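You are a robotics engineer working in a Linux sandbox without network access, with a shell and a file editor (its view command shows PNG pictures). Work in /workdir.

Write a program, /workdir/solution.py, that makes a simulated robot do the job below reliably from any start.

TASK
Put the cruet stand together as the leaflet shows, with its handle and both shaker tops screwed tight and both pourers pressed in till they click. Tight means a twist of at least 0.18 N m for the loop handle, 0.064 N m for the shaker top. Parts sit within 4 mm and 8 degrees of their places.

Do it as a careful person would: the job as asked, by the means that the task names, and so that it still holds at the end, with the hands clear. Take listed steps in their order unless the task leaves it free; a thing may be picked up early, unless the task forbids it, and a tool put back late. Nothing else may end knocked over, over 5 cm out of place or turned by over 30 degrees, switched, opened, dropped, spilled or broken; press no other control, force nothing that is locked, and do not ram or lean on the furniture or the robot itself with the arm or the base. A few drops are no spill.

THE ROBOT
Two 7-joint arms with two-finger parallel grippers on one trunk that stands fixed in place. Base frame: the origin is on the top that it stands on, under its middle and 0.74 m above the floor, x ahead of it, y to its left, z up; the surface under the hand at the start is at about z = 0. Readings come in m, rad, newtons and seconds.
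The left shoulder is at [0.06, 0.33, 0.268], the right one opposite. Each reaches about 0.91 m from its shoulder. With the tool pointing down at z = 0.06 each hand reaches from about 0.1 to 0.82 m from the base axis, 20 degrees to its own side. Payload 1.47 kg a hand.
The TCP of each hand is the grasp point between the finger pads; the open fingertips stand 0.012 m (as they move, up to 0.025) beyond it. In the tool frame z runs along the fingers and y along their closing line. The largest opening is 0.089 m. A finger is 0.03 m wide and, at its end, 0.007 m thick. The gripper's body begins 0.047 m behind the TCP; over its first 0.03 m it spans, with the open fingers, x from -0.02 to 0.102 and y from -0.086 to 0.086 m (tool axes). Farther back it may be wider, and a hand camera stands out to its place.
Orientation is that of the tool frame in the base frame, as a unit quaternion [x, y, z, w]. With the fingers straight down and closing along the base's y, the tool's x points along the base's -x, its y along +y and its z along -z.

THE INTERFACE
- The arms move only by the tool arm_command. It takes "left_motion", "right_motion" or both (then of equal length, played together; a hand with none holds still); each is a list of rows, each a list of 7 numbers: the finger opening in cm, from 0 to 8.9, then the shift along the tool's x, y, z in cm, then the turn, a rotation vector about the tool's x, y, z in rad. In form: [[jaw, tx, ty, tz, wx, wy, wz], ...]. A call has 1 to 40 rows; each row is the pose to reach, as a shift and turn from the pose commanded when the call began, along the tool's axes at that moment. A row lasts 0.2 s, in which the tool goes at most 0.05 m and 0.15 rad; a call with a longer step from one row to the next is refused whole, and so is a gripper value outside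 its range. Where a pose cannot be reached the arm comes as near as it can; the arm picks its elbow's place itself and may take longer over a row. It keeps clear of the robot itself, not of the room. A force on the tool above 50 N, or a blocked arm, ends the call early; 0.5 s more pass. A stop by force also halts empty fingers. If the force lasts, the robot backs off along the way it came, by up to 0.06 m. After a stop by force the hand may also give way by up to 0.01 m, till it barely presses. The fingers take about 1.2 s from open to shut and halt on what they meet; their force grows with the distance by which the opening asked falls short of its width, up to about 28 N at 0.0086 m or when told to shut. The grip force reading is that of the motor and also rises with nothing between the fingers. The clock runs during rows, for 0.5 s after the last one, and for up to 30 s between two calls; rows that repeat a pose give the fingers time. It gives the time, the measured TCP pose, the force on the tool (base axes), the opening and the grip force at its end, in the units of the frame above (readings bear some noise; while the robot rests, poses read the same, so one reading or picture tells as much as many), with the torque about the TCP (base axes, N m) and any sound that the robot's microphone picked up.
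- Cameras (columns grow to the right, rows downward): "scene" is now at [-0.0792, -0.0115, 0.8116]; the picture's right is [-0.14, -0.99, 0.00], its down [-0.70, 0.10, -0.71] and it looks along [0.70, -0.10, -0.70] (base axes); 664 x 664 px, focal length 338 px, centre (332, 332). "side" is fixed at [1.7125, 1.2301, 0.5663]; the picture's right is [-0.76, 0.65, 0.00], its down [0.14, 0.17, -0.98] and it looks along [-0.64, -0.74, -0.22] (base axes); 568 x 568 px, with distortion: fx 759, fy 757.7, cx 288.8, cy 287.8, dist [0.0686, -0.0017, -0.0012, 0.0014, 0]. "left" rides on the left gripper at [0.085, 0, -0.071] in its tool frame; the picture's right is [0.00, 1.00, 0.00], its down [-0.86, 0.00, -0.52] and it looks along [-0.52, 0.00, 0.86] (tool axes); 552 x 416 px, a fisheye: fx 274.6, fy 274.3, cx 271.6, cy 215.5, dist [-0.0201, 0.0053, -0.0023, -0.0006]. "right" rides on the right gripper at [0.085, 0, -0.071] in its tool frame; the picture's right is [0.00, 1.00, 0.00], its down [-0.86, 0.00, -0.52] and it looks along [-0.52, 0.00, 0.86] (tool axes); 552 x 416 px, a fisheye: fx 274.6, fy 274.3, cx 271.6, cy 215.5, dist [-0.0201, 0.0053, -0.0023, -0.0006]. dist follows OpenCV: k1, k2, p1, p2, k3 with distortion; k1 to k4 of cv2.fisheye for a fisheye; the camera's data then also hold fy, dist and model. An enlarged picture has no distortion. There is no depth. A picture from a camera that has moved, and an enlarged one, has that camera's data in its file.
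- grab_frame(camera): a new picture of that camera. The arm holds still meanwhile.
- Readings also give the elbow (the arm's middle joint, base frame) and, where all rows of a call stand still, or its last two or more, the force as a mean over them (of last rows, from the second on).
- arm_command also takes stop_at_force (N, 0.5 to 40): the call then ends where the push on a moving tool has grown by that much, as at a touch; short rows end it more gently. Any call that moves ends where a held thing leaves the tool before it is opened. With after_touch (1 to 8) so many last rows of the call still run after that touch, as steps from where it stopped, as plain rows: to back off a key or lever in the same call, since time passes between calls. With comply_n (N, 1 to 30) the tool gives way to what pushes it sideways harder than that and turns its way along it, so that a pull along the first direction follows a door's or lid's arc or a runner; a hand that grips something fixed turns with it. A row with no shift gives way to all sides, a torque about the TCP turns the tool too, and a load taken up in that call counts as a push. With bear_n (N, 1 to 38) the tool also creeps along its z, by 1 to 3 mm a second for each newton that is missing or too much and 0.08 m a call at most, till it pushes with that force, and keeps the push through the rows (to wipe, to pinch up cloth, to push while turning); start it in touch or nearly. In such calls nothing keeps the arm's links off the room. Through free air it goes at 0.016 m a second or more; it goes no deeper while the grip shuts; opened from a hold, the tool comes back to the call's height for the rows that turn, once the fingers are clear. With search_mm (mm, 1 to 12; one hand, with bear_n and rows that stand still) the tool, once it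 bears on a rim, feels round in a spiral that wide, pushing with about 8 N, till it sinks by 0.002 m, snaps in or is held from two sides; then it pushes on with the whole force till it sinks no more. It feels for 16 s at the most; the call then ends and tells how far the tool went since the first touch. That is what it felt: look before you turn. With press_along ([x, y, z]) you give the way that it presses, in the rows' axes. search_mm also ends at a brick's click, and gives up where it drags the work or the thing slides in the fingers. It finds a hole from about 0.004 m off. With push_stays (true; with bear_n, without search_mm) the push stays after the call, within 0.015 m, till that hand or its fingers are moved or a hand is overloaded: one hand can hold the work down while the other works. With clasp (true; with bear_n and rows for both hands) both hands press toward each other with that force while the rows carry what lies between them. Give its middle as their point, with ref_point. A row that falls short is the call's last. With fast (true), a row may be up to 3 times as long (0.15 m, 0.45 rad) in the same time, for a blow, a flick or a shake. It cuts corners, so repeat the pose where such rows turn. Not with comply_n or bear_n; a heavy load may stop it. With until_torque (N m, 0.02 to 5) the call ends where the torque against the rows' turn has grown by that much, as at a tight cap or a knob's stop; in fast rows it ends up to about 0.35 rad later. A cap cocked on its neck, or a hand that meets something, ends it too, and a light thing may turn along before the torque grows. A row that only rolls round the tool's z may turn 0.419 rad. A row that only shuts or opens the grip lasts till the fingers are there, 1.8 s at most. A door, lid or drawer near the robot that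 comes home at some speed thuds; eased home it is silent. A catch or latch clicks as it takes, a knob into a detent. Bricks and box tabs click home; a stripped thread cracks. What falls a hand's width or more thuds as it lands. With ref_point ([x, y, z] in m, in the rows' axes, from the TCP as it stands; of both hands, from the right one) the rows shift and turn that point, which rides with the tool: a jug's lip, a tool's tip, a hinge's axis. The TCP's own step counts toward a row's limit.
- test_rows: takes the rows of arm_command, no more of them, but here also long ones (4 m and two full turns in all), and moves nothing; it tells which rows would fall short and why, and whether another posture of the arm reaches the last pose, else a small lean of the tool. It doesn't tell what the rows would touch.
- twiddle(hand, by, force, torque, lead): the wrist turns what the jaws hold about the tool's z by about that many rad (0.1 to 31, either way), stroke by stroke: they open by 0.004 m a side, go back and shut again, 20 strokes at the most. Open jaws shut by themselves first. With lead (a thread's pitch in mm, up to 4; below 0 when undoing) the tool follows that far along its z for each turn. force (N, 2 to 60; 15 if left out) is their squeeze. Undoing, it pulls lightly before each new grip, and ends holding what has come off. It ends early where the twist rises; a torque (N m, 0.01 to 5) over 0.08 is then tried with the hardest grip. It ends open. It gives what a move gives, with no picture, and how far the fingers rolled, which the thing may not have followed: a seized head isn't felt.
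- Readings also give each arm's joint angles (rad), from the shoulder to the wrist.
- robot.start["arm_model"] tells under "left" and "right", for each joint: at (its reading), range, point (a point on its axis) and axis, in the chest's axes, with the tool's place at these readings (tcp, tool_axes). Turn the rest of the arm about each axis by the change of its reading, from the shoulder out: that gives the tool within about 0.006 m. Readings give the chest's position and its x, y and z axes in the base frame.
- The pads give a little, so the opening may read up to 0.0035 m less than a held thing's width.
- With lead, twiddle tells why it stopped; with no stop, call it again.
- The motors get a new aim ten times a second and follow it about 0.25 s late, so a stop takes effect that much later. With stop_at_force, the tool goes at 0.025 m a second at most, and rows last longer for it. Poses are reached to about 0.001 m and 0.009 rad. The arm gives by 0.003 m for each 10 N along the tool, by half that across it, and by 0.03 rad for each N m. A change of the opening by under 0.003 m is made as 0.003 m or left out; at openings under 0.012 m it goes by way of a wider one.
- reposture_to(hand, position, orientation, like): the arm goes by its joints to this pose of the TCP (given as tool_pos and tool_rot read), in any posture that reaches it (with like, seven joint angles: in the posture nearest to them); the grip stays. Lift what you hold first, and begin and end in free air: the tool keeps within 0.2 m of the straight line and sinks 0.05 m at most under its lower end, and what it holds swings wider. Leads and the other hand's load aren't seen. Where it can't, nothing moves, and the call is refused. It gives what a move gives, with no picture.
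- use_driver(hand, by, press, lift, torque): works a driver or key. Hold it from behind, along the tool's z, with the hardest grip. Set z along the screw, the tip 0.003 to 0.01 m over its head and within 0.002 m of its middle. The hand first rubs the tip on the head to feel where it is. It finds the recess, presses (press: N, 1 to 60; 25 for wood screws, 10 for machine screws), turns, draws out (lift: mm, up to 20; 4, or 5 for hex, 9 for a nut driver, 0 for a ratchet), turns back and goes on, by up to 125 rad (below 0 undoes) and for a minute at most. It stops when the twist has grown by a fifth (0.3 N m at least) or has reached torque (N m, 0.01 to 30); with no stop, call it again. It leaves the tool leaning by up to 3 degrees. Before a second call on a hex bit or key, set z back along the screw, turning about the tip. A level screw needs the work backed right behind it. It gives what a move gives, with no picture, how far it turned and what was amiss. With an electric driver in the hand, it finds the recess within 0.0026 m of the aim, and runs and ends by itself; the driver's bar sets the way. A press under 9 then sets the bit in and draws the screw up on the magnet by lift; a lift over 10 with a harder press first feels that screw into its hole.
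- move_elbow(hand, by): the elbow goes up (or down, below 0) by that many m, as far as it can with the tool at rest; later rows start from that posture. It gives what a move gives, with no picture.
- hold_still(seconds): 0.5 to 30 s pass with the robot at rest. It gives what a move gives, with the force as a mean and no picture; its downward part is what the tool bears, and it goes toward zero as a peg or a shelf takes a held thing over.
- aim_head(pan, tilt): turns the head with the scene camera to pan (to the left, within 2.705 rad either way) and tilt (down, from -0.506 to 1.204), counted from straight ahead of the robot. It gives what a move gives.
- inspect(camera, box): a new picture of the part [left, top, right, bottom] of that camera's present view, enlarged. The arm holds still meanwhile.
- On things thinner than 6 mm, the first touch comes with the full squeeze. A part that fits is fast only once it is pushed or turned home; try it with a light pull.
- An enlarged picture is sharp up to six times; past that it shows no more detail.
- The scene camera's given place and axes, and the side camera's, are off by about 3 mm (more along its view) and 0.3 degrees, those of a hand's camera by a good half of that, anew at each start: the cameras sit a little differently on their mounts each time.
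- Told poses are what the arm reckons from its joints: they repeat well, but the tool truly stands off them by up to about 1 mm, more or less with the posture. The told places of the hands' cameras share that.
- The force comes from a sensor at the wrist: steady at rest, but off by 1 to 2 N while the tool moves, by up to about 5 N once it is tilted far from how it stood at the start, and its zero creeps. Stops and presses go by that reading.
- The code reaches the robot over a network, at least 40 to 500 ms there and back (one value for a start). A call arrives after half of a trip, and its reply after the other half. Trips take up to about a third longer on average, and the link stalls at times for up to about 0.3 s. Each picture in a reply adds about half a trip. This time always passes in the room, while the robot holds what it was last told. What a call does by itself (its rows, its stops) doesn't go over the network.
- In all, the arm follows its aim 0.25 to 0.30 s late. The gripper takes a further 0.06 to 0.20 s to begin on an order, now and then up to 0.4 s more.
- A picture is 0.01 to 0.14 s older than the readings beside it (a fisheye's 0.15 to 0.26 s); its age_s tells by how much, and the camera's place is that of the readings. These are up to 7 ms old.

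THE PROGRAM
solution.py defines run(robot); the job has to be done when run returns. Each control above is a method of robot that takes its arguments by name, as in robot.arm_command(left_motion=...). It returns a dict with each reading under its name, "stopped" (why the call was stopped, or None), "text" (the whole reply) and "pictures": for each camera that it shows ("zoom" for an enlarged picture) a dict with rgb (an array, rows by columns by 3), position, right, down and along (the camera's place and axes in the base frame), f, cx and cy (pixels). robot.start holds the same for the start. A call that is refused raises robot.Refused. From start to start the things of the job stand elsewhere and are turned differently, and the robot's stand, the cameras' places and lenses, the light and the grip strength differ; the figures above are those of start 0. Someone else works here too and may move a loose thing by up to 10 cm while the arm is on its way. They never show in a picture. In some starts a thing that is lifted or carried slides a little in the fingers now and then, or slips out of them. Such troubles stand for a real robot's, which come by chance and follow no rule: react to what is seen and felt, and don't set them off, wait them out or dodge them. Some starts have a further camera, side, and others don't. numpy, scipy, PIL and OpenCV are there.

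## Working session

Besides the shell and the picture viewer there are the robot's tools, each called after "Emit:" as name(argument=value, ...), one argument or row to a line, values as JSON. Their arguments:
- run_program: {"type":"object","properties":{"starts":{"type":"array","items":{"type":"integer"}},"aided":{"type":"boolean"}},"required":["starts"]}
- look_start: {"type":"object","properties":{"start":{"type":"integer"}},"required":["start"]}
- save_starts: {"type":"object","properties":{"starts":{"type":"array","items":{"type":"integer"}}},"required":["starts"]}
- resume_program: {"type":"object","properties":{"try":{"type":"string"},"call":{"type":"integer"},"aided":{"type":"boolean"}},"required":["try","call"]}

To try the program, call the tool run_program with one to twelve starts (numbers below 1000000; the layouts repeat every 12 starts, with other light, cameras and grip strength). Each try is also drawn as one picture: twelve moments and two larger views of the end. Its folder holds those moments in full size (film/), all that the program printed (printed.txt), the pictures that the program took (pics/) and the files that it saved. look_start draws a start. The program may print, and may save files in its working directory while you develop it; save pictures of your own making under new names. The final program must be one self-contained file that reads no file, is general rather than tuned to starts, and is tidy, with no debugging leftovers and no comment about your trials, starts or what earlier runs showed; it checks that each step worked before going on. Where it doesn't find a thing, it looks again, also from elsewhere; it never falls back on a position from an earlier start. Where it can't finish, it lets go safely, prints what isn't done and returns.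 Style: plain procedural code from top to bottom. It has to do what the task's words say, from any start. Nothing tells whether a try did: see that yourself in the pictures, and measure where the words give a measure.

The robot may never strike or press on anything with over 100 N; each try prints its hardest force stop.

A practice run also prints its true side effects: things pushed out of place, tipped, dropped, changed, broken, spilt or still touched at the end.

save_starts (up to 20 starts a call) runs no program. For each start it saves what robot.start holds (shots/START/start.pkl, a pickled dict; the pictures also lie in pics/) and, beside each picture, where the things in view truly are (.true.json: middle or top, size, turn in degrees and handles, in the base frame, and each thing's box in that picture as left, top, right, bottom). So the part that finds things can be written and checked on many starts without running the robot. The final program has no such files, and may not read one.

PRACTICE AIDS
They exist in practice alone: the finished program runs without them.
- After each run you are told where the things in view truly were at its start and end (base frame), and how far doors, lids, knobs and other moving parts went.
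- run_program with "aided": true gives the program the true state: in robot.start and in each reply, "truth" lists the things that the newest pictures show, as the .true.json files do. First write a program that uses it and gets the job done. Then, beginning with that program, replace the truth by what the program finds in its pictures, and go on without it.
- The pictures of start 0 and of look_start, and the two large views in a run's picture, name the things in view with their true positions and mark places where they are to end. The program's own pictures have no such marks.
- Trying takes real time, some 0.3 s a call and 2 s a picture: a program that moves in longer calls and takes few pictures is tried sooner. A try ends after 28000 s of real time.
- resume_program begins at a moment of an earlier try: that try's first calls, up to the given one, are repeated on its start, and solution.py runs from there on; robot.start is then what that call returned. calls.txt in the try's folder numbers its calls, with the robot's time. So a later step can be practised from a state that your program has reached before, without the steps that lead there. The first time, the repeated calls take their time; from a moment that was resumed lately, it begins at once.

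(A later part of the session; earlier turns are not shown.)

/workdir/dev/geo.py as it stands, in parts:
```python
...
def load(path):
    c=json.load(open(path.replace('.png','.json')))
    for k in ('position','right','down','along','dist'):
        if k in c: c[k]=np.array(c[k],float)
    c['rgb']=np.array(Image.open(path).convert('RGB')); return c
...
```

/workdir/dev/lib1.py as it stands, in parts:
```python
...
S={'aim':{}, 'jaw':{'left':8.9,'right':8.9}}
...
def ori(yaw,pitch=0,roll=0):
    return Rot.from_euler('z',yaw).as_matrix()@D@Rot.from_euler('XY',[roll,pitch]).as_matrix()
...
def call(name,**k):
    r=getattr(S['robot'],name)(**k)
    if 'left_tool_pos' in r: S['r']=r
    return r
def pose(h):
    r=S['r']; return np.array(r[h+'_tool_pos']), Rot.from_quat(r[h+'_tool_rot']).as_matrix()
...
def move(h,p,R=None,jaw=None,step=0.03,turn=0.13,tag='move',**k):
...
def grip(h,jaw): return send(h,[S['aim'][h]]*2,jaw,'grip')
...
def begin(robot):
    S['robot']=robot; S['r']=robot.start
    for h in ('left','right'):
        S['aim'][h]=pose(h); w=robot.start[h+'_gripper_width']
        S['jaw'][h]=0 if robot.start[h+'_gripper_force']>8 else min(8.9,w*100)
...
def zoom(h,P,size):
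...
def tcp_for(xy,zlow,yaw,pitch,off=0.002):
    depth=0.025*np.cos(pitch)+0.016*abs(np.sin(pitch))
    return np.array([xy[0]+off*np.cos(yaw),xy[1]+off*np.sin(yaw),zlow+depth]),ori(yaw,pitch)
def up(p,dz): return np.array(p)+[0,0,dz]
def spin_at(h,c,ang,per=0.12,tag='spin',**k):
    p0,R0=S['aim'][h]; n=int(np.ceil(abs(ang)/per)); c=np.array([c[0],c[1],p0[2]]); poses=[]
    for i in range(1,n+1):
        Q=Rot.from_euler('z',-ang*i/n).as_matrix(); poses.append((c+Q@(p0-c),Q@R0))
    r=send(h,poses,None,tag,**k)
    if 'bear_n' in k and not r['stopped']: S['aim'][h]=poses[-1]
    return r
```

```bash
cd /workdir; cat runs/016_start3/printed.txt | cut -c1-220 | head -32; ls runs/016_start3/pics | tail -3
```

```text
414.6 move l p[541.7, -55.8, 93.5] a[99.8, 30.4, 0.3] F[-2.8, 1.5, 13.6] T[0.11, 0.19, -0.03] w0.0316 g28.4 
416.0 spin l p[542.7, -55.7, 93.0] a[82.3, 30.1, 0.5] F[-2.2, 1.8, 13.5] T[0.15, 0.2, -0.07] w0.0316 g28.0 
   T [('crue', [0.499, -0.088, 0.044], 6.0, 0), ('salt', [0.543, -0.057, 0.037], 148.0, 1), ('shak', [0.543, -0.058, 0.065], 0.0, 1)] rel 212.0
417.4 spin l p[544.1, -55.7, 92.9] a[65.0, 29.8, 0.5] F[-1.8, 1.6, 13.4] T[0.06, 0.1, 0.02] w0.0316 g27.6 
   T [('crue', [0.499, -0.088, 0.044], 6.0, 0), ('salt', [0.544, -0.057, 0.036], 143.0, 0), ('shak', [0.544, -0.057, 0.065], -18.0, 0)] rel 199.0
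418.8 spin l p[544.6, -56.5, 92.7] a[47.6, 29.7, 0.4] F[-1.9, 1.4, 12.8] T[0.06, 0.09, 0.03] w0.0316 g28.1 
   T [('crue', [0.499, -0.088, 0.044], 5.0, 0), ('salt', [0.544, -0.058, 0.036], 136.0, 0), ('shak', [0.544, -0.058, 0.065], -35.0, 0)] rel 189.0
420.2 spin l p[545.1, -57.2, 92.6] a[30.1, 29.6, 0.3] F[-1.6, 0.6, 13.2] T[0.1, 0.06, 0.03] w0.0316 g28.2 
   T [('crue', [0.499, -0.088, 0.044], 5.0, 0), ('salt', [0.544, -0.058, 0.036], 119.0, 0), ('shak', [0.544, -0.058, 0.065], -52.0, 0)] rel 189.0
421.5 move l p[542.9, -56.2, 93.1] a[29.8, 29.6, -0.1] F[1.2, -1.2, 0.6] T[0.02, -0.01, -0.05] w0.0316 g27.7 
422.9 grip l p[543.0, -55.3, 94.1] a[29.8, 29.6, -0.1] F[0.4, -0.2, 0.4] T[0.04, 0.02, -0.03] w0.0396 g0.1 
425.9 spin l p[539.9, -55.0, 93.8] a[99.6, 30.1, -0.1] F[0.6, -0.7, 0.5] T[0.14, 0.1, -0.04] w0.0396 g0.0 
427.6 grip l p[539.8, -55.1, 93.9] a[100.1, 30.1, 0.1] F[0.3, -0.3, 1.0] T[0.11, 0.04, 0.0] w0.0316 g28.2 
428.7 move l p[542.2, -55.8, 93.0] a[100.0, 30.3, 0.5] F[-1.2, 1.3, 12.4] T[0.08, 0.24, -0.09] w0.0316 g28.1 
429.9 spin l p[543.4, -55.9, 92.3] a[82.6, 30.4, 0.7] F[0.6, -0.2, 9.9] T[0.04, 0.09, 0.01] w0.0316 g28.1 
   T [('crue', [0.499, -0.088, 0.044], 5.0, 0), ('salt', [0.544, -0.058, 0.036], 103.0, 0), ('shak', [0.544, -0.058, 0.065], -67.0, 0)] rel 190.0
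431.4 spin l p[543.4, -55.9, 92.2] a[65.2, 30.0, 0.7] F[0.0, 0.1, 11.0] T[0.08, 0.04, 0.02] w0.0316 g28.0 
   T [('crue', [0.499, -0.088, 0.044], 5.0, 0), ('salt', [0.543, -0.058, 0.036], 86.0, 0), ('shak', [0.543, -0.058, 0.065], -85.0, 0)] rel 189.0
432.8 spin l p[544.5, -56.2, 92.2] a[47.5, 29.9, 0.6] F[0.8, -0.4, 10.4] T[0.07, 0.09, 0.02] w0.0316 g27.8 
   T [('crue', [0.499, -0.088, 0.044], 5.0, 0), ('salt', [0.544, -0.058, 0.036], 69.0, 0), ('shak', [0.544, -0.058, 0.065], -102.0, 0)] rel 189.0
434.2 spin l p[544.9, -56.6, 92.1] a[29.8, 29.8, 0.2] F[-0.5, 0.2, 11.4] T[0.12, -0.04, 0.02] w0.0316 g28.2 
   T [('crue', [0.499, -0.088, 0.044], 5.0, 0), ('salt', [0.544, -0.058, 0.036], 51.0, 0), ('shak', [0.544, -0.058, 0.065], -119.0, 0)] rel 190.0
435.5 move l p[543.3, -56.1, 93.8] a[29.7, 29.9, -0.0] F[1.4, -2.1, 0.5] T[-0.05, -0.09, -0.04] w0.0316 g27.4 
436.9 grip l p[543.2, -55.8, 94.3] a[29.7, 29.9, -0.0] F[0.7, -0.5, -0.2] T[0.06, 0.09, -0.06] w0.0405 g0.1 
439.8 spin l p[539.7, -55.4, 94.3] a[99.8, 30.0, 0.1] F[-0.5, -1.2, 0.9] T[0.19, -0.03, 0.05] w0.0405 g0.0 
441.5 grip l p[540.1, -55.1, 94.6] a[99.8, 29.9, 0.2] F[1.9, -0.4, 1.3] T[0.03, -0.02, -0.01] w0.0316 g27.3 
442.5 move l p[541.1, -56.2, 94.6] a[99.8, 30.2, 0.1] F[-2.3, 2.3, 15.2] T[0.09, 0.28, -0.04] w0.0316 g27.8 
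444.0 spin l p[542.9, -56.2, 93.7] a[82.4, 30.3, 0.5] F[-0.6, 0.2, 13.8] T[0.03, 0.17, -0.03] w0.0316 g28.1 
   T [('crue', [0.499, -0.088, 0.044], 5.0, 0), ('salt', [0.543, -0.059, 0.036], 35.0, 0), ('shak', [0.543, -0.059, 0.065], -136.0, 0)] rel 189.0
445.4 spin l p[544.6, -55.9, 93.6] a[65.2, 29.9, 0.9] F[1.1, -0.2, 13.0] T[0.06, -0.05, 0.03] w0.0316 g28.3 
   T [('crue', [0.499, -0.088, 0.044], 5.0, 0), ('salt', [0.544, -0.058, 0.036], 19.0, 0), ('shak', [0.544, -0.059, 0.065], -152.0, 0)] rel 189.0
446.8 spin l p[545.1, -56.4, 93.6] a[47.6, 29.7, 0.7] F[0.8, -0.5, 13.0] T[0.04, 0.01, 0.05] w0.0316 g27.7 
347_scene.png
352_zoom.json
352_zoom.png
```

```bash
cd /workdir; tail -3 runs/016_start3/calls.txt; cat dev/lib1.py > solution.py; cat >> solution.py <<'EOF'
def tr():
    r=call('grab_frame',camera='scene'); 
    T=[t for t in r['truth'] if abs(t['centre'][1]+0.07)<0.03 and t['name'][:4] in('salt','shak','crue') and t['centre'][0]>0.4]
    print('   T',[(t['name'][:4],t['centre'],t['yaw'],t['tilt']) for t in T], 'rel',(T[-1]['yaw']-T[-2]['yaw'])%360)
def run(robot):
    begin(robot); h='left'; c=[0.5415,-0.0575]; th=np.radians(30)
    for z in (0.092,0.088,0.085):
        grip(h,4.0)
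        p,R=tcp_for(c,0.0,np.radians(100),th); p[2]=z
        move(h,p,R); grip(h,0)
        for d in (0.006,0.010,0.014,0.018):
            move(h,up(p,-d))
        zoom('side',[0.542,-0.058,0.06],0.06)
        for j in range(3):
            spin_at(h,c,np.radians(17.5)); tr()
        p1,R1=S['aim'][h]; move(h,up(p1,0.012))
        grip(h,4.0); move(h,up(p1,0.018))
    zoom('left',[0.542,-0.058,0.06],0.05)
EOF
```

```text
306 467.6 s arm_command
307 469.0 s arm_command
308 469.1 s inspect
```

Emit:
resume_program(
  try="016_start3",
  call=307,
  aided=true,
)

```text
start 3: the program ran to its end; ended at 520 s after 53 calls; force stops 0; side effects: none; picture: runs/017_start3/film.png
truly, at the start (base frame, m): cruet stand dish middle [0.522, -0.132, 0.044], turned 4.0 degrees; ring carrier middle [0.448, -0.5, 0.038], turned 91.0 degrees; oil cruet middle [0.601, -0.443, 0.059], turned 91.0 degrees; vinegar cruet middle [0.447, 0.105, 0.059], turned 90.0 degrees; salt shaker middle [0.547, 0.105, 0.035], turned 90.0 degrees; pepper shaker middle [0.602, -0.523, 0.035], turned 91.0 degrees; toothpick holder middle [0.637, 0.1, 0.038], turned 90.0 degrees; loop handle middle [0.543, -0.599, 0.052], turned 91.0 degrees; pourer middle [0.543, 0.19, 0.016], turned -87.0 degrees; pourer middle [0.451, 0.175, 0.016], turned 150.0 degrees; shaker top middle [0.599, 0.204, 0.013], turned -80.0 degrees; shaker top middle [0.484, 0.338, 0.009], turned -84.0 degrees; cruet leaflet middle [0.227, -0.126, 0.133], turned 88.0 degrees; right cruet tray middle [0.547, 0.175, 0.008], turned 90.0 degrees
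truly, at the end (base frame, m): cruet stand dish middle [0.499, -0.088, 0.044], turned 5.0 degrees; ring carrier middle [0.498, -0.081, 0.04], turned -175.0 degrees; oil cruet middle [0.601, -0.443, 0.059], turned 91.0 degrees; vinegar cruet middle [0.447, 0.105, 0.059], turned 90.0 degrees; salt shaker middle [0.542, -0.058, 0.037], turned 125.0 degrees; pepper shaker middle [0.602, -0.523, 0.035], turned 91.0 degrees; toothpick holder middle [0.494, -0.037, 0.04], turned 96.0 degrees; loop handle middle [0.499, -0.088, 0.122], turned 146.0 degrees; pourer middle [0.541, 0.189, 0.016], turned -175.0 degrees; pourer middle [0.45, 0.173, 0.016], turned -127.0 degrees; shaker top middle [0.542, -0.058, 0.065], turned -46.0 degrees; shaker top middle [0.484, 0.338, 0.009], turned -84.0 degrees; right cruet tray middle [0.547, 0.175, 0.008], turned 90.0 degrees; cruet leaflet middle [0.227, -0.126, 0.133], turned 88.0 degrees; left cruet tray middle [0.502, -0.519, 0.01], turned 91.0 degrees
.059, 0.036], -174.0, 0), ('shak', [0.544, -0.059, 0.065], 15.0, 0)] rel 189.0
499.1 spin l p[544.1, -58.0, 81.8] a[47.5, 30.1, 0.4] F[-2.3, 1.3, 17.9] T[0.29, 0.08, 0.03] w0.0316 g28.2 
   T [('crue', [0.499, -0.088, 0.044], 5.0, 0), ('salt', [0.544, -0.058, 0.036], 168.0, 0), ('shak', [0.544, -0.058, 0.065], -2.0, 0)] rel 190.0
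500.3 move l p[542.6, -56.7, 81.9] a[47.4, 30.2, 0.1] F[1.4, -1.6, 0.7] T[-0.05, -0.04, -0.02] w0.0316 g27.7 
501.6 grip l p[541.6, -56.7, 81.9] a[47.4, 29.7, -0.1] F[0.5, 0.0, 0.8] T[0.05, 0.02, -0.03] w0.0399 g0.0 
502.7 move l p[542.3, -56.5, 87.6] a[47.4, 29.7, -0.1] F[0.6, -0.3, 0.5] T[0.07, 0.05, -0.06] w0.0399 g0.1 
503.7 grip l p[542.2, -56.5, 87.5] a[47.4, 29.8, -0.2] F[0.7, -0.2, 0.5] T[0.08, 0.05, -0.05] w0.0399 g0.0 
506.2 move l p[540.1, -56.1, 84.9] a[100.0, 30.1, -0.2] F[0.2, -0.1, 0.5] T[0.06, 0.04, -0.03] w0.0399 g0.0 
507.6 grip l p[540.4, -56.0, 85.2] a[100.0, 30.1, -0.2] F[1.3, -0.1, 1.3] T[0.03, 0.01, -0.04] w0.032 g28.0 
508.7 move l p[541.6, -56.1, 84.7] a[99.9, 30.3, -0.2] F[-0.6, 1.4, 9.2] T[0.06, 0.22, -0.07] w0.032 g27.7 
509.8 move l p[542.6, -56.3, 84.3] a[99.9, 30.4, 0.1] F[-2.3, 3.1, 15.3] T[0.14, 0.25, -0.08] w0.032 g27.4 
510.8 move l p[543.1, -57.0, 84.0] a[99.9, 30.4, 0.4] F[-3.1, 3.6, 20.7] T[0.11, 0.22, -0.05] w0.032 g27.7 
511.9 move l p[543.5, -57.2, 83.9] a[99.7, 30.6, 0.5] F[-4.5, 4.1, 25.0] T[0.11, 0.33, -0.09] w0.032 g27.8 
513.3 spin l p[544.0, -57.6, 80.1] a[82.7, 30.3, 0.6] F[-1.6, 1.2, 18.6] T[0.1, 0.17, 0.06] w0.0316 g27.8 
   T [('crue', [0.499, -0.088, 0.044], 5.0, 0), ('salt', [0.544, -0.059, 0.036], 159.0, 0), ('shak', [0.544, -0.059, 0.065], -12.0, 0)] rel 189.0
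514.7 spin l p[544.2, -58.1, 79.8] a[65.2, 30.3, 0.5] F[-2.3, 1.4, 19.1] T[0.15, 0.18, 0.08] w0.0316 g28.0 
   T [('crue', [0.499, -0.088, 0.044], 5.0, 0), ('salt', [0.544, -0.059, 0.036], 143.0, 0), ('shak', [0.544, -0.059, 0.065], -28.0, 0)] rel 189.0
516.1 spin l p[544.6, -58.5, 79.6] a[47.5, 29.8, 0.2] F[-1.9, 1.6, 19.4] T[0.19, 0.21, 0.0] w0.0316 g27.8 
   T [('crue', [0.499, -0.088, 0.044], 5.0, 0), ('salt', [0.544, -0.059, 0.036], 125.0, 0), ('shak', [0.544, -0.059, 0.065], -45.0, 0)] rel 190.0
517.4 move l p[542.7, -57.0, 80.0] a[47.4, 29.9, 0.1] F[2.5, -1.9, 2.3] T[-0.04, -0.09, -0.03] w0.0316 g28.5 
518.9 grip l p[541.4, -55.9, 78.8] a[47.4, 29.9, 0.1] F[0.7, 0.1, 0.5] T[0.03, 0.05, -0.03] w0.0399 g0.1 
520.0 move l p[541.8, -56.2, 84.5] a[47.4, 29.9, 0.1] F[-0.1, -0.2, 0.4] T[0.07, -0.04, -0.01] w0.0399 g0.1
```

```bash
cd /workdir; cat runs/017_start3/printed.txt | cut -c1-220 | head -32; ls runs/017_start3/pics | grep zoom
```

```text
470.5 grip l p[539.7, -54.8, 94.5] a[100.0, 30.0, 0.2] F[0.8, 0.0, 0.4] T[0.04, 0.12, -0.07] w0.0405 g0.0 
471.5 move l p[540.5, -55.8, 91.1] a[100.0, 30.0, 0.2] F[0.4, -0.6, 0.8] T[0.15, 0.08, -0.02] w0.0405 g0.0 
473.2 grip l p[540.5, -55.7, 91.2] a[100.0, 30.0, 0.2] F[0.4, -0.3, 0.8] T[0.1, 0.07, -0.02] w0.0316 g27.9 
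474.3 move l p[541.3, -56.1, 91.2] a[100.0, 30.1, -0.0] F[-1.4, 1.4, 7.7] T[0.1, 0.29, -0.08] w0.0316 g27.5 
475.3 move l p[541.9, -57.1, 90.8] a[100.0, 30.3, 0.3] F[-2.7, 1.8, 12.9] T[0.18, 0.18, -0.02] w0.0316 g27.9 
476.4 move l p[542.8, -57.3, 90.5] a[99.9, 30.5, 0.7] F[-3.1, 2.1, 17.2] T[0.14, 0.15, -0.03] w0.032 g27.7 
477.4 move l p[542.8, -57.6, 87.1] a[99.9, 30.4, 0.4] F[-3.6, 1.8, 18.3] T[0.07, 0.21, -0.04] w0.0316 g28.1 
479.1 spin l p[543.8, -57.8, 85.7] a[82.6, 30.3, 0.6] F[-2.5, 0.2, 16.3] T[0.12, 0.11, 0.05] w0.0316 g27.7 
   T [('crue', [0.499, -0.088, 0.044], 5.0, 0), ('salt', [0.544, -0.058, 0.036], -104.0, 0), ('shak', [0.544, -0.058, 0.065], 85.0, 0)] rel 189.0
480.5 spin l p[544.1, -57.4, 85.5] a[65.2, 30.2, 0.3] F[-2.9, 1.6, 17.2] T[0.17, 0.22, 0.03] w0.0316 g27.4 
   T [('crue', [0.499, -0.088, 0.044], 5.0, 0), ('salt', [0.544, -0.058, 0.036], -121.0, 0), ('shak', [0.544, -0.058, 0.065], 68.0, 0)] rel 189.0
481.9 spin l p[544.1, -57.9, 85.0] a[47.9, 30.1, 0.4] F[-3.8, 1.8, 18.1] T[0.17, 0.21, 0.05] w0.0316 g27.6 
   T [('crue', [0.499, -0.088, 0.044], 5.0, 0), ('salt', [0.544, -0.058, 0.036], -138.0, 0), ('shak', [0.544, -0.058, 0.065], 52.0, 0)] rel 190.0
483.1 move l p[542.6, -56.5, 85.3] a[47.5, 30.1, 0.0] F[1.3, -0.8, 1.1] T[0.04, -0.04, -0.06] w0.0316 g27.9 
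484.4 grip l p[542.4, -56.2, 85.5] a[47.6, 30.1, -0.0] F[0.4, 0.1, 0.4] T[0.03, 0.03, -0.03] w0.0396 g0.2 
485.5 move l p[542.2, -56.3, 91.3] a[47.6, 30.1, -0.0] F[0.2, -0.1, 0.3] T[0.03, 0.0, -0.01] w0.0396 g0.0 
486.5 grip l p[542.1, -56.3, 91.0] a[47.6, 30.1, -0.0] F[0.4, -0.1, 0.3] T[0.03, 0.02, -0.03] w0.0396 g0.0 
489.0 move l p[540.8, -55.7, 87.6] a[99.7, 30.1, 0.1] F[0.5, -0.3, 0.6] T[0.1, 0.08, -0.04] w0.0396 g0.1 
490.5 grip l p[540.9, -55.7, 87.7] a[99.7, 30.1, 0.2] F[1.0, -0.1, 0.7] T[0.04, 0.05, -0.03] w0.032 g27.8 
491.5 move l p[541.9, -56.1, 87.6] a[99.6, 30.3, 0.1] F[-1.4, 1.8, 9.1] T[0.11, 0.16, -0.04] w0.032 g27.9 
492.6 move l p[542.8, -56.4, 87.2] a[99.8, 30.4, 0.3] F[-3.0, 2.9, 14.7] T[0.13, 0.19, -0.03] w0.032 g27.7 
493.7 move l p[542.9, -56.5, 86.0] a[99.8, 30.3, 0.4] F[-2.6, 2.4, 17.5] T[0.14, 0.23, -0.04] w0.032 g27.8 
494.7 move l p[543.0, -57.1, 81.8] a[99.8, 30.4, 0.3] F[-2.1, 1.6, 17.3] T[0.1, 0.19, -0.03] w0.0316 g27.9 
496.2 spin l p[543.7, -57.9, 81.8] a[82.6, 30.3, 0.6] F[-1.6, 0.1, 16.9] T[0.09, 0.23, 0.04] w0.0316 g27.4 
   T [('crue', [0.499, -0.088, 0.044], 5.0, 0), ('salt', [0.544, -0.058, 0.036], -157.0, 0), ('shak', [0.544, -0.058, 0.065], 32.0, 0)] rel 189.0
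497.7 spin l p[543.9, -58.1, 81.8] a[64.9, 30.3, 0.4] F[-3.0, 1.7, 18.0] T[0.15, 0.16, 0.09] w0.0316 g28.4 
   T [('crue', [0.499, -0.088, 0.044], 5.0, 0), ('salt', [0.544, -0.059, 0.036], -174.0, 0), ('shak', [0.544, -0.059, 0.065], 15.0, 0)] rel 189.0
499.1 spin l p[544.1, -58.0, 81.8] a[47.5, 30.1, 0.4] F[-2.3, 1.3, 17.9] T[0.29, 0.08, 0.03] w0.0316 g28.2 
   T [('crue', [0.499, -0.088, 0.044], 5.0, 0), ('salt', [0.544, -0.058, 0.036], 168.0, 0), ('shak', [0.544, -0.058, 0.065], -2.0, 0)] rel 190.0
500.3 move l p[542.6, -56.7, 81.9] a[47.4, 30.2, 0.1] F[1.4, -1.6, 0.7] T[-0.05, -0.04, -0.02] w0.0316 g27.7 
501.6 grip l p[541.6, -56.7, 81.9] a[47.4, 29.7, -0.1] F[0.5, 0.0, 0.8] T[0.05, 0.02, -0.03] w0.0399 g0.0 
502.7 move l p[542.3, -56.5, 87.6] a[47.4, 29.7, -0.1] F[0.6, -0.3, 0.5] T[0.07, 0.05, -0.06] w0.0399 g0.1 
364_zoom.json
364_zoom.png
381_zoom.json
381_zoom.png
398_zoom.json
398_zoom.png
408_zoom.json
408_zoom.png
```

```bash
cd /workdir; python3 -c "
import pickle,numpy as np
for s in (3,0):
    d=pickle.load(open(f'shots/{s}/start.pkl','rb'))
    if s==3: print([k for k in d])
    m=d['arm_model']
    for h in m:
        if s==3: print(h, m[h])
    print({k:v for k,v in d.items() if 'chest' in k or 'head' in k or 'joint' in k})
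"; grep -n "test_rows\|reposture\|move_elbow" -r runs/*/calls.txt | head
```

```text
['stopped', 'text', 'time', 'left_tool_pos', 'left_tool_rot', 'left_ft_force', 'left_ft_torque', 'left_gripper_width', 'left_gripper_force', 'left_joint angles', 'left_elbow', 'right_tool_pos', 'right_tool_rot', 'right_ft_force', 'right_ft_torque', 'right_gripper_width', 'right_gripper_force', 'right_joint angles', 'right_elbow', 'chest position', 'chest axes', 'head pan, tilt', 'pictures', 'arm_model']
left {'at': [0.77946, -0.43668, -0.18797, 2.1478, -0.08011, 1.42436, -2.52165], 'range': [[-3.05433, 3.05433], [-2.02458, 2.05949], [-3.05433, 3.05433], [-0.05236, 3.15905], [-3.05433, 3.05433], [-1.65806, 3.10669], [-3.05433, 3.05433]], 'point': [[0.06, 0.33, 0.0], [0.06, 0.33, 0.0], [-0.0281, 0.4171, 0.2655], [0.012, 0.3912, 0.2874], [0.3005, 0.1927, 0.3137], [0.3005, 0.1927, 0.3137], [0.3623, 0.1485, 0.2167]], 'axis': [[0.0, 0.0, -1.0], [0.7029, 0.7113, 0.0], [0.3008, -0.2973, -0.9062], [0.57, 0.8178, -0.0791], [-0.8049, 0.5751, 0.1461], [0.5814, 0.8136, 0.0], [0.0002, -0.0002, 1.0]], 'slides': [False, False, False, False, False, False, False], 'tcp': [0.3622, 0.1486, 0.0669], 'tool_axes': [[-1.0, 0.0005, 0.0002], [0.0005, 1.0, 0.0002], [-0.0002, 0.0002, -1.0]]}
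right {'at': [1.34617, -0.46984, -0.78487, 2.09021, -0.33039, 1.40656, -2.46755], 'range': [[-3.05433, 3.05433], [-2.02458, 2.05949], [-3.05433, 3.05433], [-0.05236, 3.15905], [-3.05433, 3.05433], [-1.65806, 3.10669], [-3.05433, 3.05433]], 'point': [[0.06, -0.33, 0.0], [0.06, -0.33, 0.0], [0.0305, -0.4593, 0.2613], [0.074, -0.4353, 0.2781], [0.3629, -0.2363, 0.2941], [0.3629, -0.2363, 0.2941], [0.4221, -0.1889, 0.197]], 'axis': [[0.0, 0.0, 1.0], [-0.9749, 0.2227, 0.0], [-0.1008, -0.4414, 0.8916], [-0.5494, 0.7718, 0.32], [0.7701, 0.6164, -0.1645], [-0.6249, 0.7807, -0.0001], [-0.0008, -0.0008, -1.0]], 'slides': [False, False, False, False, False, False, False], 'tcp': [0.422, -0.189, 0.0472], 'tool_axes': [[-1.0, -0.001, 0.0008], [-0.001, 1.0, -0.0008], [-0.0008, -0.0008, -1.0]]}
{'left_joint angles': [0.78, -0.436, -0.188, 2.149, -0.08, 1.424, -2.522], 'right_joint angles': [1.346, -0.469, -0.785, 2.091, -0.33, 1.407, -2.468], 'chest position': [-0.0002, 0.0001, 0.2681], 'chest axes': [[1.0, -0.0004, 0.0], [0.0004, 1.0, 0.0], [0.0, 0.0, 1.0]], 'head pan, tilt': [-0.134, 0.942]}
{'left_joint angles': [1.382, -0.405, -0.85, 2.178, -0.316, 1.253, -2.466], 'right_joint angles': [1.087, -0.499, -0.428, 2.159, -0.201, 1.445, -2.409], 'chest position': [-0.0, -0.0001, 0.2679], 'chest axes': [[1.0, -0.0004, 0.0], [0.0004, 1.0, 0.0], [0.0, 0.0, 1.0]], 'head pan, tilt': [-0.141, 0.778]}
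```

View /workdir/runs/017_start3/film.png

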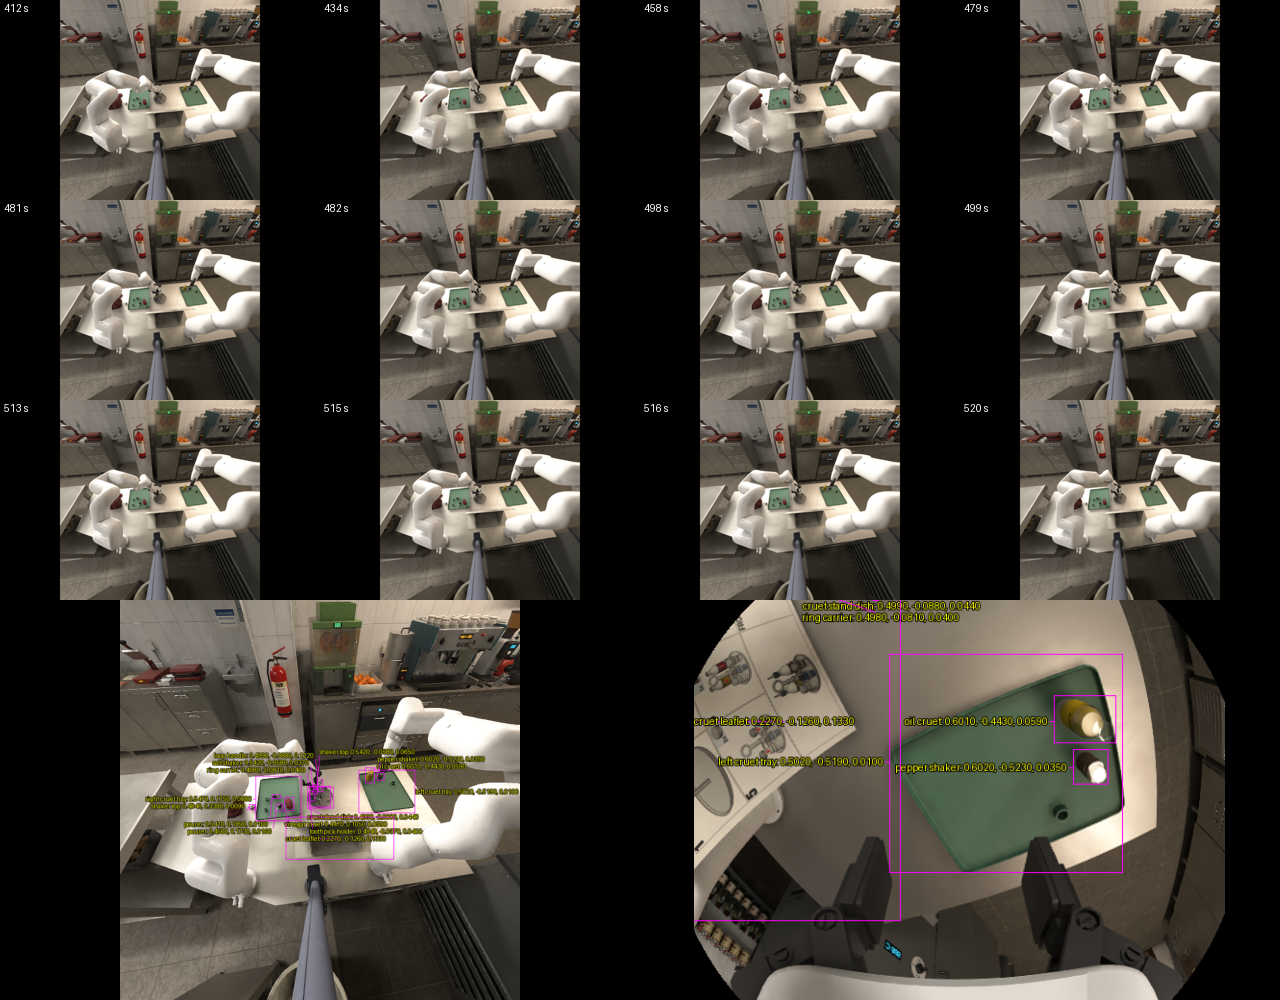

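```bash
cd /workdir; cat dev/lib1.py > solution.py; cat >> solution.py <<'EOF'
import pickle
LOG=[]
def lg(h,tag):
    r=S['r']; LOG.append((h,tag,S['aim'][h],r[h+'_joint angles'],r[h+'_elbow'])); print('    q',r[h+'_joint angles'],r[h+'_elbow'])
def run(robot):
    begin(robot); d=np.radians
    h='right'; lg(h,'s'); move(h,[0.42,-0.42,0.33],ori(d(-90))); lg(h,'m')
    h='left'; lg(h,'s')
    seq=[([0.45,0.2,0.3],90,0),([0.5,0.0,0.25],90,0),([0.5,0.0,0.25],180,0),([0.5,0.0,0.25],180,30),([0.5,0.0,0.25],90,30),([0.5,0.0,0.25],20,30),([0.5,0.0,0.25],20,0),([0.5,0.25,0.2],90,0),([0.5,0.25,0.2],90,30),([0.5,0.25,0.25],90,-60),([0.5,0.05,0.25],90,0),([0.5,0.05,0.25],270,0),([0.5,0.05,0.25],270,-60),([0.5,0.05,0.25],200,-60),([0.45,0.2,0.3],90,0)]
    for p,y,pt in seq:
        move(h,p,ori(d(y),d(pt))); lg(h,'m')
    r=robot.test_rows(left_motion=[[8.9,0,-60,0,0,0,0]]); print(r)
    r=robot.test_rows(left_motion=[[8.9,0,0,5,0,0,0],[8.9,0,0,5,0,0,2.0],[8.9,0,0,5,0,0,3.0]]); print(r)
    r=call('reposture_to',hand='left',position=[0.45,0.2,0.3],orientation=list(map(float,Rot.from_matrix(ori(d(90))).as_quat())),like=[0.3,0,0,1.5,0,1.5,-1]); print(r['text']); S['aim'][h]=pose(h); lg(h,'r')
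    for p,y,pt in seq[:4]:
        move(h,p,ori(d(y),d(pt))); lg(h,'m')
    pickle.dump(LOG,open('log.pkl','wb'))
EOF
```

```text
(no output)
```

Emit:
run_program(
  starts=[3],
  aided=true,
)

```text
start 3: the program ran to its end; ended at 61 s after 24 calls; force stops 0; side effects: none; picture: runs/018_start3/film.png
truly, at the start (base frame, m): cruet stand dish middle [0.522, -0.132, 0.044], turned 4.0 degrees; ring carrier middle [0.448, -0.5, 0.038], turned 91.0 degrees; oil cruet middle [0.601, -0.443, 0.059], turned 91.0 degrees; vinegar cruet middle [0.447, 0.105, 0.059], turned 90.0 degrees; salt shaker middle [0.547, 0.105, 0.035], turned 90.0 degrees; pepper shaker middle [0.602, -0.523, 0.035], turned 91.0 degrees; toothpick holder middle [0.637, 0.1, 0.038], turned 90.0 degrees; loop handle middle [0.543, -0.599, 0.052], turned 91.0 degrees; pourer middle [0.543, 0.19, 0.016], turned -87.0 degrees; pourer middle [0.451, 0.175, 0.016], turned 150.0 degrees; shaker top middle [0.599, 0.204, 0.013], turned -80.0 degrees; shaker top middle [0.484, 0.338, 0.009], turned -84.0 degrees; cruet leaflet middle [0.227, -0.126, 0.133], turned 88.0 degrees; right cruet tray middle [0.547, 0.175, 0.008], turned 90.0 degrees
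truly, at the end (base frame, m): cruet stand dish middle [0.522, -0.132, 0.044], turned 4.0 degrees; ring carrier middle [0.448, -0.5, 0.038], turned 91.0 degrees; oil cruet middle [0.601, -0.443, 0.059], turned 91.0 degrees; vinegar cruet middle [0.447, 0.105, 0.059], turned 90.0 degrees; salt shaker middle [0.547, 0.105, 0.035], turned 90.0 degrees; pepper shaker middle [0.602, -0.523, 0.035], turned 91.0 degrees; toothpick holder middle [0.637, 0.1, 0.038], turned 90.0 degrees; loop handle middle [0.543, -0.599, 0.052], turned 91.0 degrees; pourer middle [0.543, 0.19, 0.016], turned -87.0 degrees; pourer middle [0.451, 0.175, 0.016], turned 150.0 degrees; shaker top middle [0.599, 0.204, 0.013], turned -80.0 degrees; shaker top middle [0.484, 0.338, 0.009], turned -84.0 degrees; right cruet tray middle [0.547, 0.175, 0.008], turned 90.0 degrees; cruet leaflet middle [0.227, -0.126, 0.133], turned 88.0 degrees; left cruet tray middle [0.502, -0.519, 0.01], turned 91.0 degrees
, 0.009], 'size': [0.032, 0.032, 0.018], 'yaw': -84.0, 'tilt': 0, 'foot_top_z': [0.0, 0.018]}, {'name': 'right cruet tray', 'centre': [0.547, 0.175, 0.008], 'size': [0.265, 0.325, 0.016], 'yaw': 90.0, 'tilt': 0, 'foot_top_z': [0.0, 0.016]}, {'name': 'left cruet tray', 'centre': [0.502, -0.519, 0.01], 'size': [0.265, 0.325, 0.02], 'yaw': 91.0, 'tilt': 0, 'foot_top_z': [0.0, 0.02]}, {'name': 'red staff t-shirt', 'centre': [0.513, 0.487, 0.044], 'corners': [[0.442, 0.396, 0.003], [0.66, 0.422, 0.007], [0.614, 0.571, 0.002], [0.437, 0.55, 0.061]], 'top_z': 0.144, 'own_corners': [[0.521, 0.392, 0.005], [0.494, 0.497, 0.002], [0.642, 0.406, 0.012], [0.453, 0.417, 0.001]], 'lies_open': 0.12, 'neck': [0.545, 0.597, 0.005]}, {'name': 'cruet leaflet', 'centre': [0.227, -0.126, 0.133], 'size': [0.42, 0.193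, 0.265], 'yaw': 88.0, 'tilt': 0, 'foot_top_z': [0.0, 0.265]}], 'pictures': {}}
time: 52.1
left_tool_pos: [0.45, 0.1994, 0.2995]
left_tool_rot: [-0.707, 0.707, -0.001, 0.001]
left_ft_force: [0.1, -0.1, 0.4]
left_ft_torque: [0.02, 0.02, -0.01]
left_gripper_width: 0.0887
left_gripper_force: 0.1
left_joint angles: [0.426, -0.232, -0.093, 2.08, -0.023, 1.29, -1.227]
left_elbow: [0.0469, 0.3411, 0.5652]
right_tool_pos: [0.4202, -0.4201, 0.3299]
right_tool_rot: [0.706, 0.708, 0.001, 0.001]
right_ft_force: [0.3, 0.0, -0.1]
right_ft_torque: [0.01, 0.05, -0.01]
right_gripper_width: 0.0887
right_gripper_force: 0.0
right_joint angles: [0.749, -0.555, -0.756, 2.096, -0.372, 1.473, -1.463]
right_elbow: [-0.005, -0.439, 0.537]
chest position: [-0.0002, 0.0001, 0.2681]
chest axes: [[1.0, 0.0, 0.0], [0.0, 1.0, 0.0], [0.0, 0.0, 1.0]]
head pan, tilt: [-0.134, 0.942]
    q [0.426, -0.232, -0.093, 2.08, -0.023, 1.29, -1.227] [0.0469, 0.3411, 0.5652]
53.1 move l p[450.1, 200.6, 300.3] a[90.0, -0.1, -0.2] F[0.1, -0.6, 0.6] T[0.09, 0.02, 0.0] w0.0887 g0.1 
    q [0.428, -0.227, -0.096, 2.07, -0.023, 1.304, -1.23] [0.0481, 0.341, 0.565]
55.6 move l p[500.0, 0.5, 250.0] a[90.0, -0.1, -0.2] F[0.3, -0.5, 0.6] T[0.07, 0.05, 0.0] w0.0887 g0.0 
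    q [0.574, 0.26, 0.077, 1.648, -0.019, 1.239, -0.915] [0.164, 0.2579, 0.538]
59.1 move l p[500.0, 0.5, 250.5] a[179.8, -0.2, -0.0] F[-0.4, -0.5, 0.4] T[0.08, -0.05, -0.01] w0.0887 g0.1 
    q [0.691, 0.258, -0.056, 1.649, 0.019, 1.237, 0.627] [0.1589, 0.252, 0.5381]
60.9 move l p[499.6, 0.3, 250.5] a[180.0, 29.8, -0.0] F[-0.2, -0.4, 0.8] T[0.04, 0.06, 0.02] w0.0887 g0.1 
    q [0.794, 0.012, -0.056, 2.108, -0.548, 0.698, 1.105] [0.1011, 0.292, 0.5599]
```

```bash
cd /workdir; cat runs/018_start3/printed.txt | sed 's/ F\[.*g[0-9.]* / /' | cut -c1-420 | head -60
```

```text
    q [1.346, -0.469, -0.785, 2.091, -0.33, 1.407, -2.468] [0.0739, -0.4348, 0.5459]
3.5 move r p[420.1, -420.6, 329.9] a[-89.9, -0.0, -0.2] 
    q [0.75, -0.555, -0.756, 2.096, -0.372, 1.475, -1.463] [-0.0052, -0.44, 0.537]
    q [0.78, -0.436, -0.188, 2.147, -0.08, 1.424, -2.522] [0.012, 0.3911, 0.555]
6.9 move l p[449.5, 200.7, 300.2] a[90.2, 0.2, -0.3] 
    q [0.473, -0.232, -0.14, 2.075, -0.028, 1.3, -1.222] [0.0482, 0.3439, 0.5649]
9.4 move l p[500.2, 0.6, 250.0] a[90.2, 0.1, 0.1] 
    q [0.614, 0.255, 0.033, 1.658, -0.009, 1.227, -0.92] [0.1611, 0.2569, 0.5379]
12.9 move l p[500.0, 0.4, 249.7] a[-179.8, 0.0, -0.0] 
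    q [0.728, 0.257, -0.096, 1.656, 0.024, 1.229, 0.63] [0.157, 0.251, 0.538]
14.7 move l p[499.4, 0.1, 250.1] a[-179.8, 30.1, 0.2] 
    q [0.834, 0.012, -0.093, 2.108, -0.557, 0.698, 1.115] [0.1012, 0.292, 0.5599]
18.2 move l p[499.8, 0.5, 249.9] a[90.2, 30.2, 0.3] 
    q [0.761, 0.084, -0.276, 1.993, 0.628, 0.901, -1.438] [0.124, 0.2891, 0.5559]
21.0 move l p[500.1, 0.4, 250.1] a[20.1, 30.1, 0.1] 
    q [0.62, 0.586, -0.232, 1.197, 0.487, 1.759, -2.395] [0.234, 0.2208, 0.484]
22.9 move l p[499.1, 0.0, 250.0] a[20.2, 0.2, 0.2] 
    q [0.939, 0.267, -0.34, 1.658, 0.098, 1.232, -2.211] [0.1481, 0.2391, 0.5378]
25.8 move l p[499.4, 250.2, 200.0] a[89.9, 0.2, 0.0] 
    q [0.723, -0.052, -0.538, 2.176, -0.028, 1.011, -1.372] [0.0999, 0.3309, 0.563]
27.6 move l p[499.5, 250.1, 200.1] a[90.2, 30.0, -0.0] 
    q [0.642, -0.035, -0.688, 2.215, 0.583, 1.058, -1.932] [0.104, 0.339, 0.5618]
31.3 move l p[499.1, 249.8, 250.5] a[90.0, -60.2, -0.1] 
    q [0.977, 0.323, -0.426, 1.831, -0.721, 1.66, -0.855] [0.1551, 0.227, 0.5311]
33.9 move l p[499.5, 49.8, 249.8] a[90.0, -0.1, 0.1] 
    q [0.829, 0.164, -0.283, 1.785, 0.047, 1.199, -1.037] [0.137, 0.268, 0.5492]
39.0 move l p[499.6, 50.2, 250.0] a[-111.3, -0.1, -0.1] 
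40.4 move l p[499.9, 51.0, 250.1] a[-90.1, -0.1, -0.1] 
    q [1.049, 0.176, -0.524, 1.789, 0.096, 1.199, 2.066] [0.131, 0.2599, 0.548]
43.1 move l p[499.4, 50.6, 250.0] a[-90.0, -60.1, -0.2] 
    q [0.806, 0.056, -0.593, 2.19, 1.281, 1.115, 1.03] [0.1229, 0.3069, 0.5581]
46.0 move l p[500.1, 50.8, 250.4] a[-159.9, -60.0, 0.2] 
    q [0.421, 0.99, -0.412, 0.738, 0.96, 2.349, 0.73] [0.3159, 0.2379, 0.3879]
50.2 move l p[449.5, 200.6, 300.4] a[90.0, 0.0, -0.0] 
    q [1.14, -0.318, -0.712, 2.072, -0.213, 1.321, -1.065] [0.0691, 0.393, 0.559]
{'stopped': None, 'text': 'left hand would fall short: row 1 (row 1: the arm is stretched; short by 0.341 m and 0.0 rad; no clear posture reaches the last pose from here)', 'left hand would fall short': 'row 1 (row 1: the arm is stretched; short by 0.341 m and 0.0 rad; no clear posture reaches the last pose from here)', 'truth': [{'name': 'cruet stand dish', 'centre': [0.522, -0.132, 0.044], 'size': [0.163, 0.163, 0.
{'stopped': None, 'text': "left hand would fall short: row 3 (row 3: the arm would meet the robot's body; short by 0.001 m and 0.105 rad; another posture of the arm reaches the last pose)", 'left hand would fall short': "row 3 (row 3: the arm would meet the robot's body; short by 0.001 m and 0.105 rad; another posture of the arm reaches the last pose)", 'truth': [{'name': 'cruet stand dish', 'centre': [0.522, -0.132,
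time: 52.1
left_tool_pos: [0.45, 0.1994, 0.2995]
left_tool_rot: [-0.707, 0.707, -0.001, 0.001]
left_ft_force: [0.1, -0.1, 0.4]
left_ft_torque: [0.02, 0.02, -0.01]
left_gripper_width: 0.0887
left_gripper_force: 0.1
left_joint angles: [0.426, -0.232, -0.093, 2.08, -0.023, 1.29, -1.227]
left_elbow: [0.0469, 0.3411, 0.5652]
right_tool_pos: [0.4202, -0.4201, 0.3299]
right_tool_rot: [0.706, 0.708, 0.001, 0.001]
right_ft_force: [0.3, 0.0, -0.1]
right_ft_torque: [0.01, 0.05, -0.01]
right_gripper_width: 0.0887
right_gripper_force: 0.0
right_joint angles: [0.749, -0.555, -0.756, 2.096, -0.372, 1.473, -1.463]
right_elbow: [-0.005, -0.439, 0.537]
chest position: [-0.0002, 0.0001, 0.2681]
chest axes: [[1.0, 0.0, 0.0], [0.0, 1.0, 0.0], [0.0, 0.0, 1.0]]
head pan, tilt: [-0.134, 0.942]
    q [0.426, -0.232, -0.093, 2.08, -0.023, 1.29, -1.227] [0.0469, 0.3411, 0.5652]
53.1 move l p[450.1, 200.6, 300.3] a[90.0, -0.1, -0.2] 
    q [0.428, -0.227, -0.096, 2.07, -0.023, 1.304, -1.23] [0.0481, 0.341, 0.565]
```

```bash
cd /workdir; cat > dev/kin.py <<'EOF'
import numpy as np, pickle
from scipy.spatial.transform import Rotation as Rot
D=np.diag([-1.,1,-1])
def ori(yaw,pitch=0,roll=0):
    return Rot.from_euler('z',yaw).as_matrix()@D@Rot.from_euler('XY',[roll,pitch]).as_matrix()
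def model(start):
    out={}
    for h in ('left','right'):
        m=start['arm_model'][h]; c=np.array(start['chest position'])
        ax=np.array(m['axis']); ax/=np.linalg.norm(ax,axis=1)[:,None]
        out[h]=dict(at=np.array(m['at']),rng=np.array(m['range']),pt=np.array(m['point'])+c,ax=ax,tcp=np.array(m['tcp'])+c,R=Rot.from_matrix(np.array(m['tool_axes']).T).as_matrix())
    return out
def fk(m,q):
    q=np.atleast_2d(q); n=len(q); R=np.tile(np.eye(3),(n,1,1)); t=np.zeros((n,3)); P=[];A=[]
    for j in range(7):
        p=R@m['pt'][j]+t; a=R@m['ax'][j]; P.append(p); A.append(a)
        Q=Rot.from_rotvec(a*(q[:,j]-m['at'][j])[:,None]).as_matrix()
        t=np.einsum('nij,nj->ni',Q,t-p)+p; R=Q@R
    return R@m['tcp']+t,R@m['R'],np.stack(P,1),np.stack(A,1)
def ik(m,p,R,q,it=20,rest=None,k=0.0,lam=1e-3):
    p=np.atleast_2d(p); R=R.reshape(-1,3,3); q=np.tile(q,(len(p),1)) if np.ndim(q)==1 else q.copy()
    for i in range(it):
        x,M,P,A=fk(m,q)
        e=np.hstack([p-x,0.3*Rot.from_matrix(R@M.transpose(0,2,1)).as_rotvec()])
        J=np.concatenate([np.cross(A,x[:,None]-P),0.3*A],2).transpose(0,2,1)
        Ji=J.transpose(0,2,1)@np.linalg.inv(J@J.transpose(0,2,1)+lam*lam*np.eye(6))
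        dq=np.einsum('nij,nj->ni',Ji,e)
        if rest is not None: dq+=np.einsum('nij,nj->ni',np.eye(7)-Ji@J,k*(rest-q))
        dq*=np.minimum(1,0.4/(np.abs(dq).max(1,keepdims=True)+1e-9))
        q=np.clip(q+dq,m['rng'][:,0],m['rng'][:,1])
    return q,np.linalg.norm(e,axis=1)
EOF
cat > /tmp/t.py <<'EOF'
import sys; sys.path.insert(0,'/workdir/dev')
from kin import *
np.set_printoptions(precision=3,suppress=True,linewidth=200)
st=pickle.load(open('/workdir/shots/3/start.pkl','rb')); M=model(st)['left']
L=[l for l in pickle.load(open('/workdir/runs/018_start3/log.pkl','rb')) if l[0]=='left']
for l in L[:3]:
    x,R,P,A=fk(M,np.array(l[3])); print(x[0]-l[2][0], P[0,3], l[4], P[0,2])
def angles(R):
    a=Rot.from_matrix(R@D).as_euler('ZXY'); return np.array([a[0],a[2],-a[1]])
for a,b in zip(L[:16],L[1:16]):
    q=np.array(a[3]); a0,a1=angles(a[2][1]),angles(b[2][1])
    for x in (a0,a1): x[0]=(x[0]+0.3)%(2*np.pi)-0.3
    for s in np.linspace(0,1,25)[1:]:
        q=ik(M,a[2][0]+s*(b[2][0]-a[2][0]),ori(*(a0+s*(a1-a0))),q,3)[0][0]
    print(np.array(b[3]),q-np.array(b[3]))
EOF
python3 /tmp/t.py
```

```text
[-0. -0.  0.] [0.012 0.391 0.556] [0.012, 0.3911, 0.555] [-0.028  0.417  0.534]
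[-0.001  0.001 -0.   ] [0.048 0.344 0.565] [0.0482, 0.3439, 0.5649] [-0.     0.361  0.553]
[-0.  0. -0.] [0.161 0.257 0.538] [0.1611, 0.2569, 0.5379] [0.12  0.288 0.552]
[ 0.473 -0.232 -0.14   2.075 -0.028  1.3   -1.222] [ 0.013  0.    -0.007  0.    -0.007 -0.004  0.003]
[ 0.614  0.255  0.033  1.658 -0.009  1.227 -0.92 ] [ 0.015  0.003 -0.017 -0.005  0.005  0.003 -0.005]
[ 0.728  0.257 -0.096  1.656  0.024  1.229  0.63 ] [ 0.021  0.002 -0.025 -0.002  0.009  0.002 -0.009]
[ 0.834  0.012 -0.093  2.108 -0.557  0.698  1.115] [ 0.005  0.002 -0.007  0.     0.005 -0.005 -0.005]
[ 0.761  0.084 -0.276  1.993  0.628  0.901 -1.438] [ 0.032  0.006 -0.034 -0.007  0.004  0.008 -0.002]
[ 0.62   0.586 -0.232  1.197  0.487  1.759 -2.395] [-0.035 -0.002  0.057 -0.001 -0.028 -0.007  0.017]
[ 0.939  0.267 -0.34   1.658  0.098  1.232 -2.211] [-0.033  0.002  0.038 -0.006 -0.014  0.001  0.005]
[ 0.723 -0.052 -0.538  2.176 -0.028  1.011 -1.372] [ 0.054  0.001 -0.052 -0.003 -0.005  0.     0.007]
[ 0.642 -0.035 -0.688  2.215  0.583  1.058 -1.932] [ 0.012  0.004 -0.011 -0.003  0.002  0.003 -0.004]
[ 0.977  0.323 -0.426  1.831 -0.721  1.66  -0.855] [-0.056 -0.007  0.064 -0.002 -0.013  0.007  0.01 ]
[ 0.829  0.164 -0.283  1.785  0.047  1.199 -1.037] [ 0.035  0.004 -0.039 -0.003  0.01   0.001 -0.008]
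[ 1.049  0.176 -0.524  1.789  0.096  1.199  2.066] [-0.007  0.006  0.008 -0.007 -0.     0.004  0.003]
[ 0.806  0.056 -0.593  2.19   1.281  1.115  1.03 ] [ 0.031  0.007 -0.033 -0.004  0.002  0.008  0.001]
[ 0.421  0.99  -0.412  0.738  0.96   2.349  0.73 ] [-0.007 -0.004  0.026  0.006 -0.018 -0.01  -0.   ]
[ 1.14  -0.318 -0.712  2.072 -0.213  1.321 -1.065] [-0.043  0.014  0.034 -0.001  0.018 -0.006 -0.014]
```

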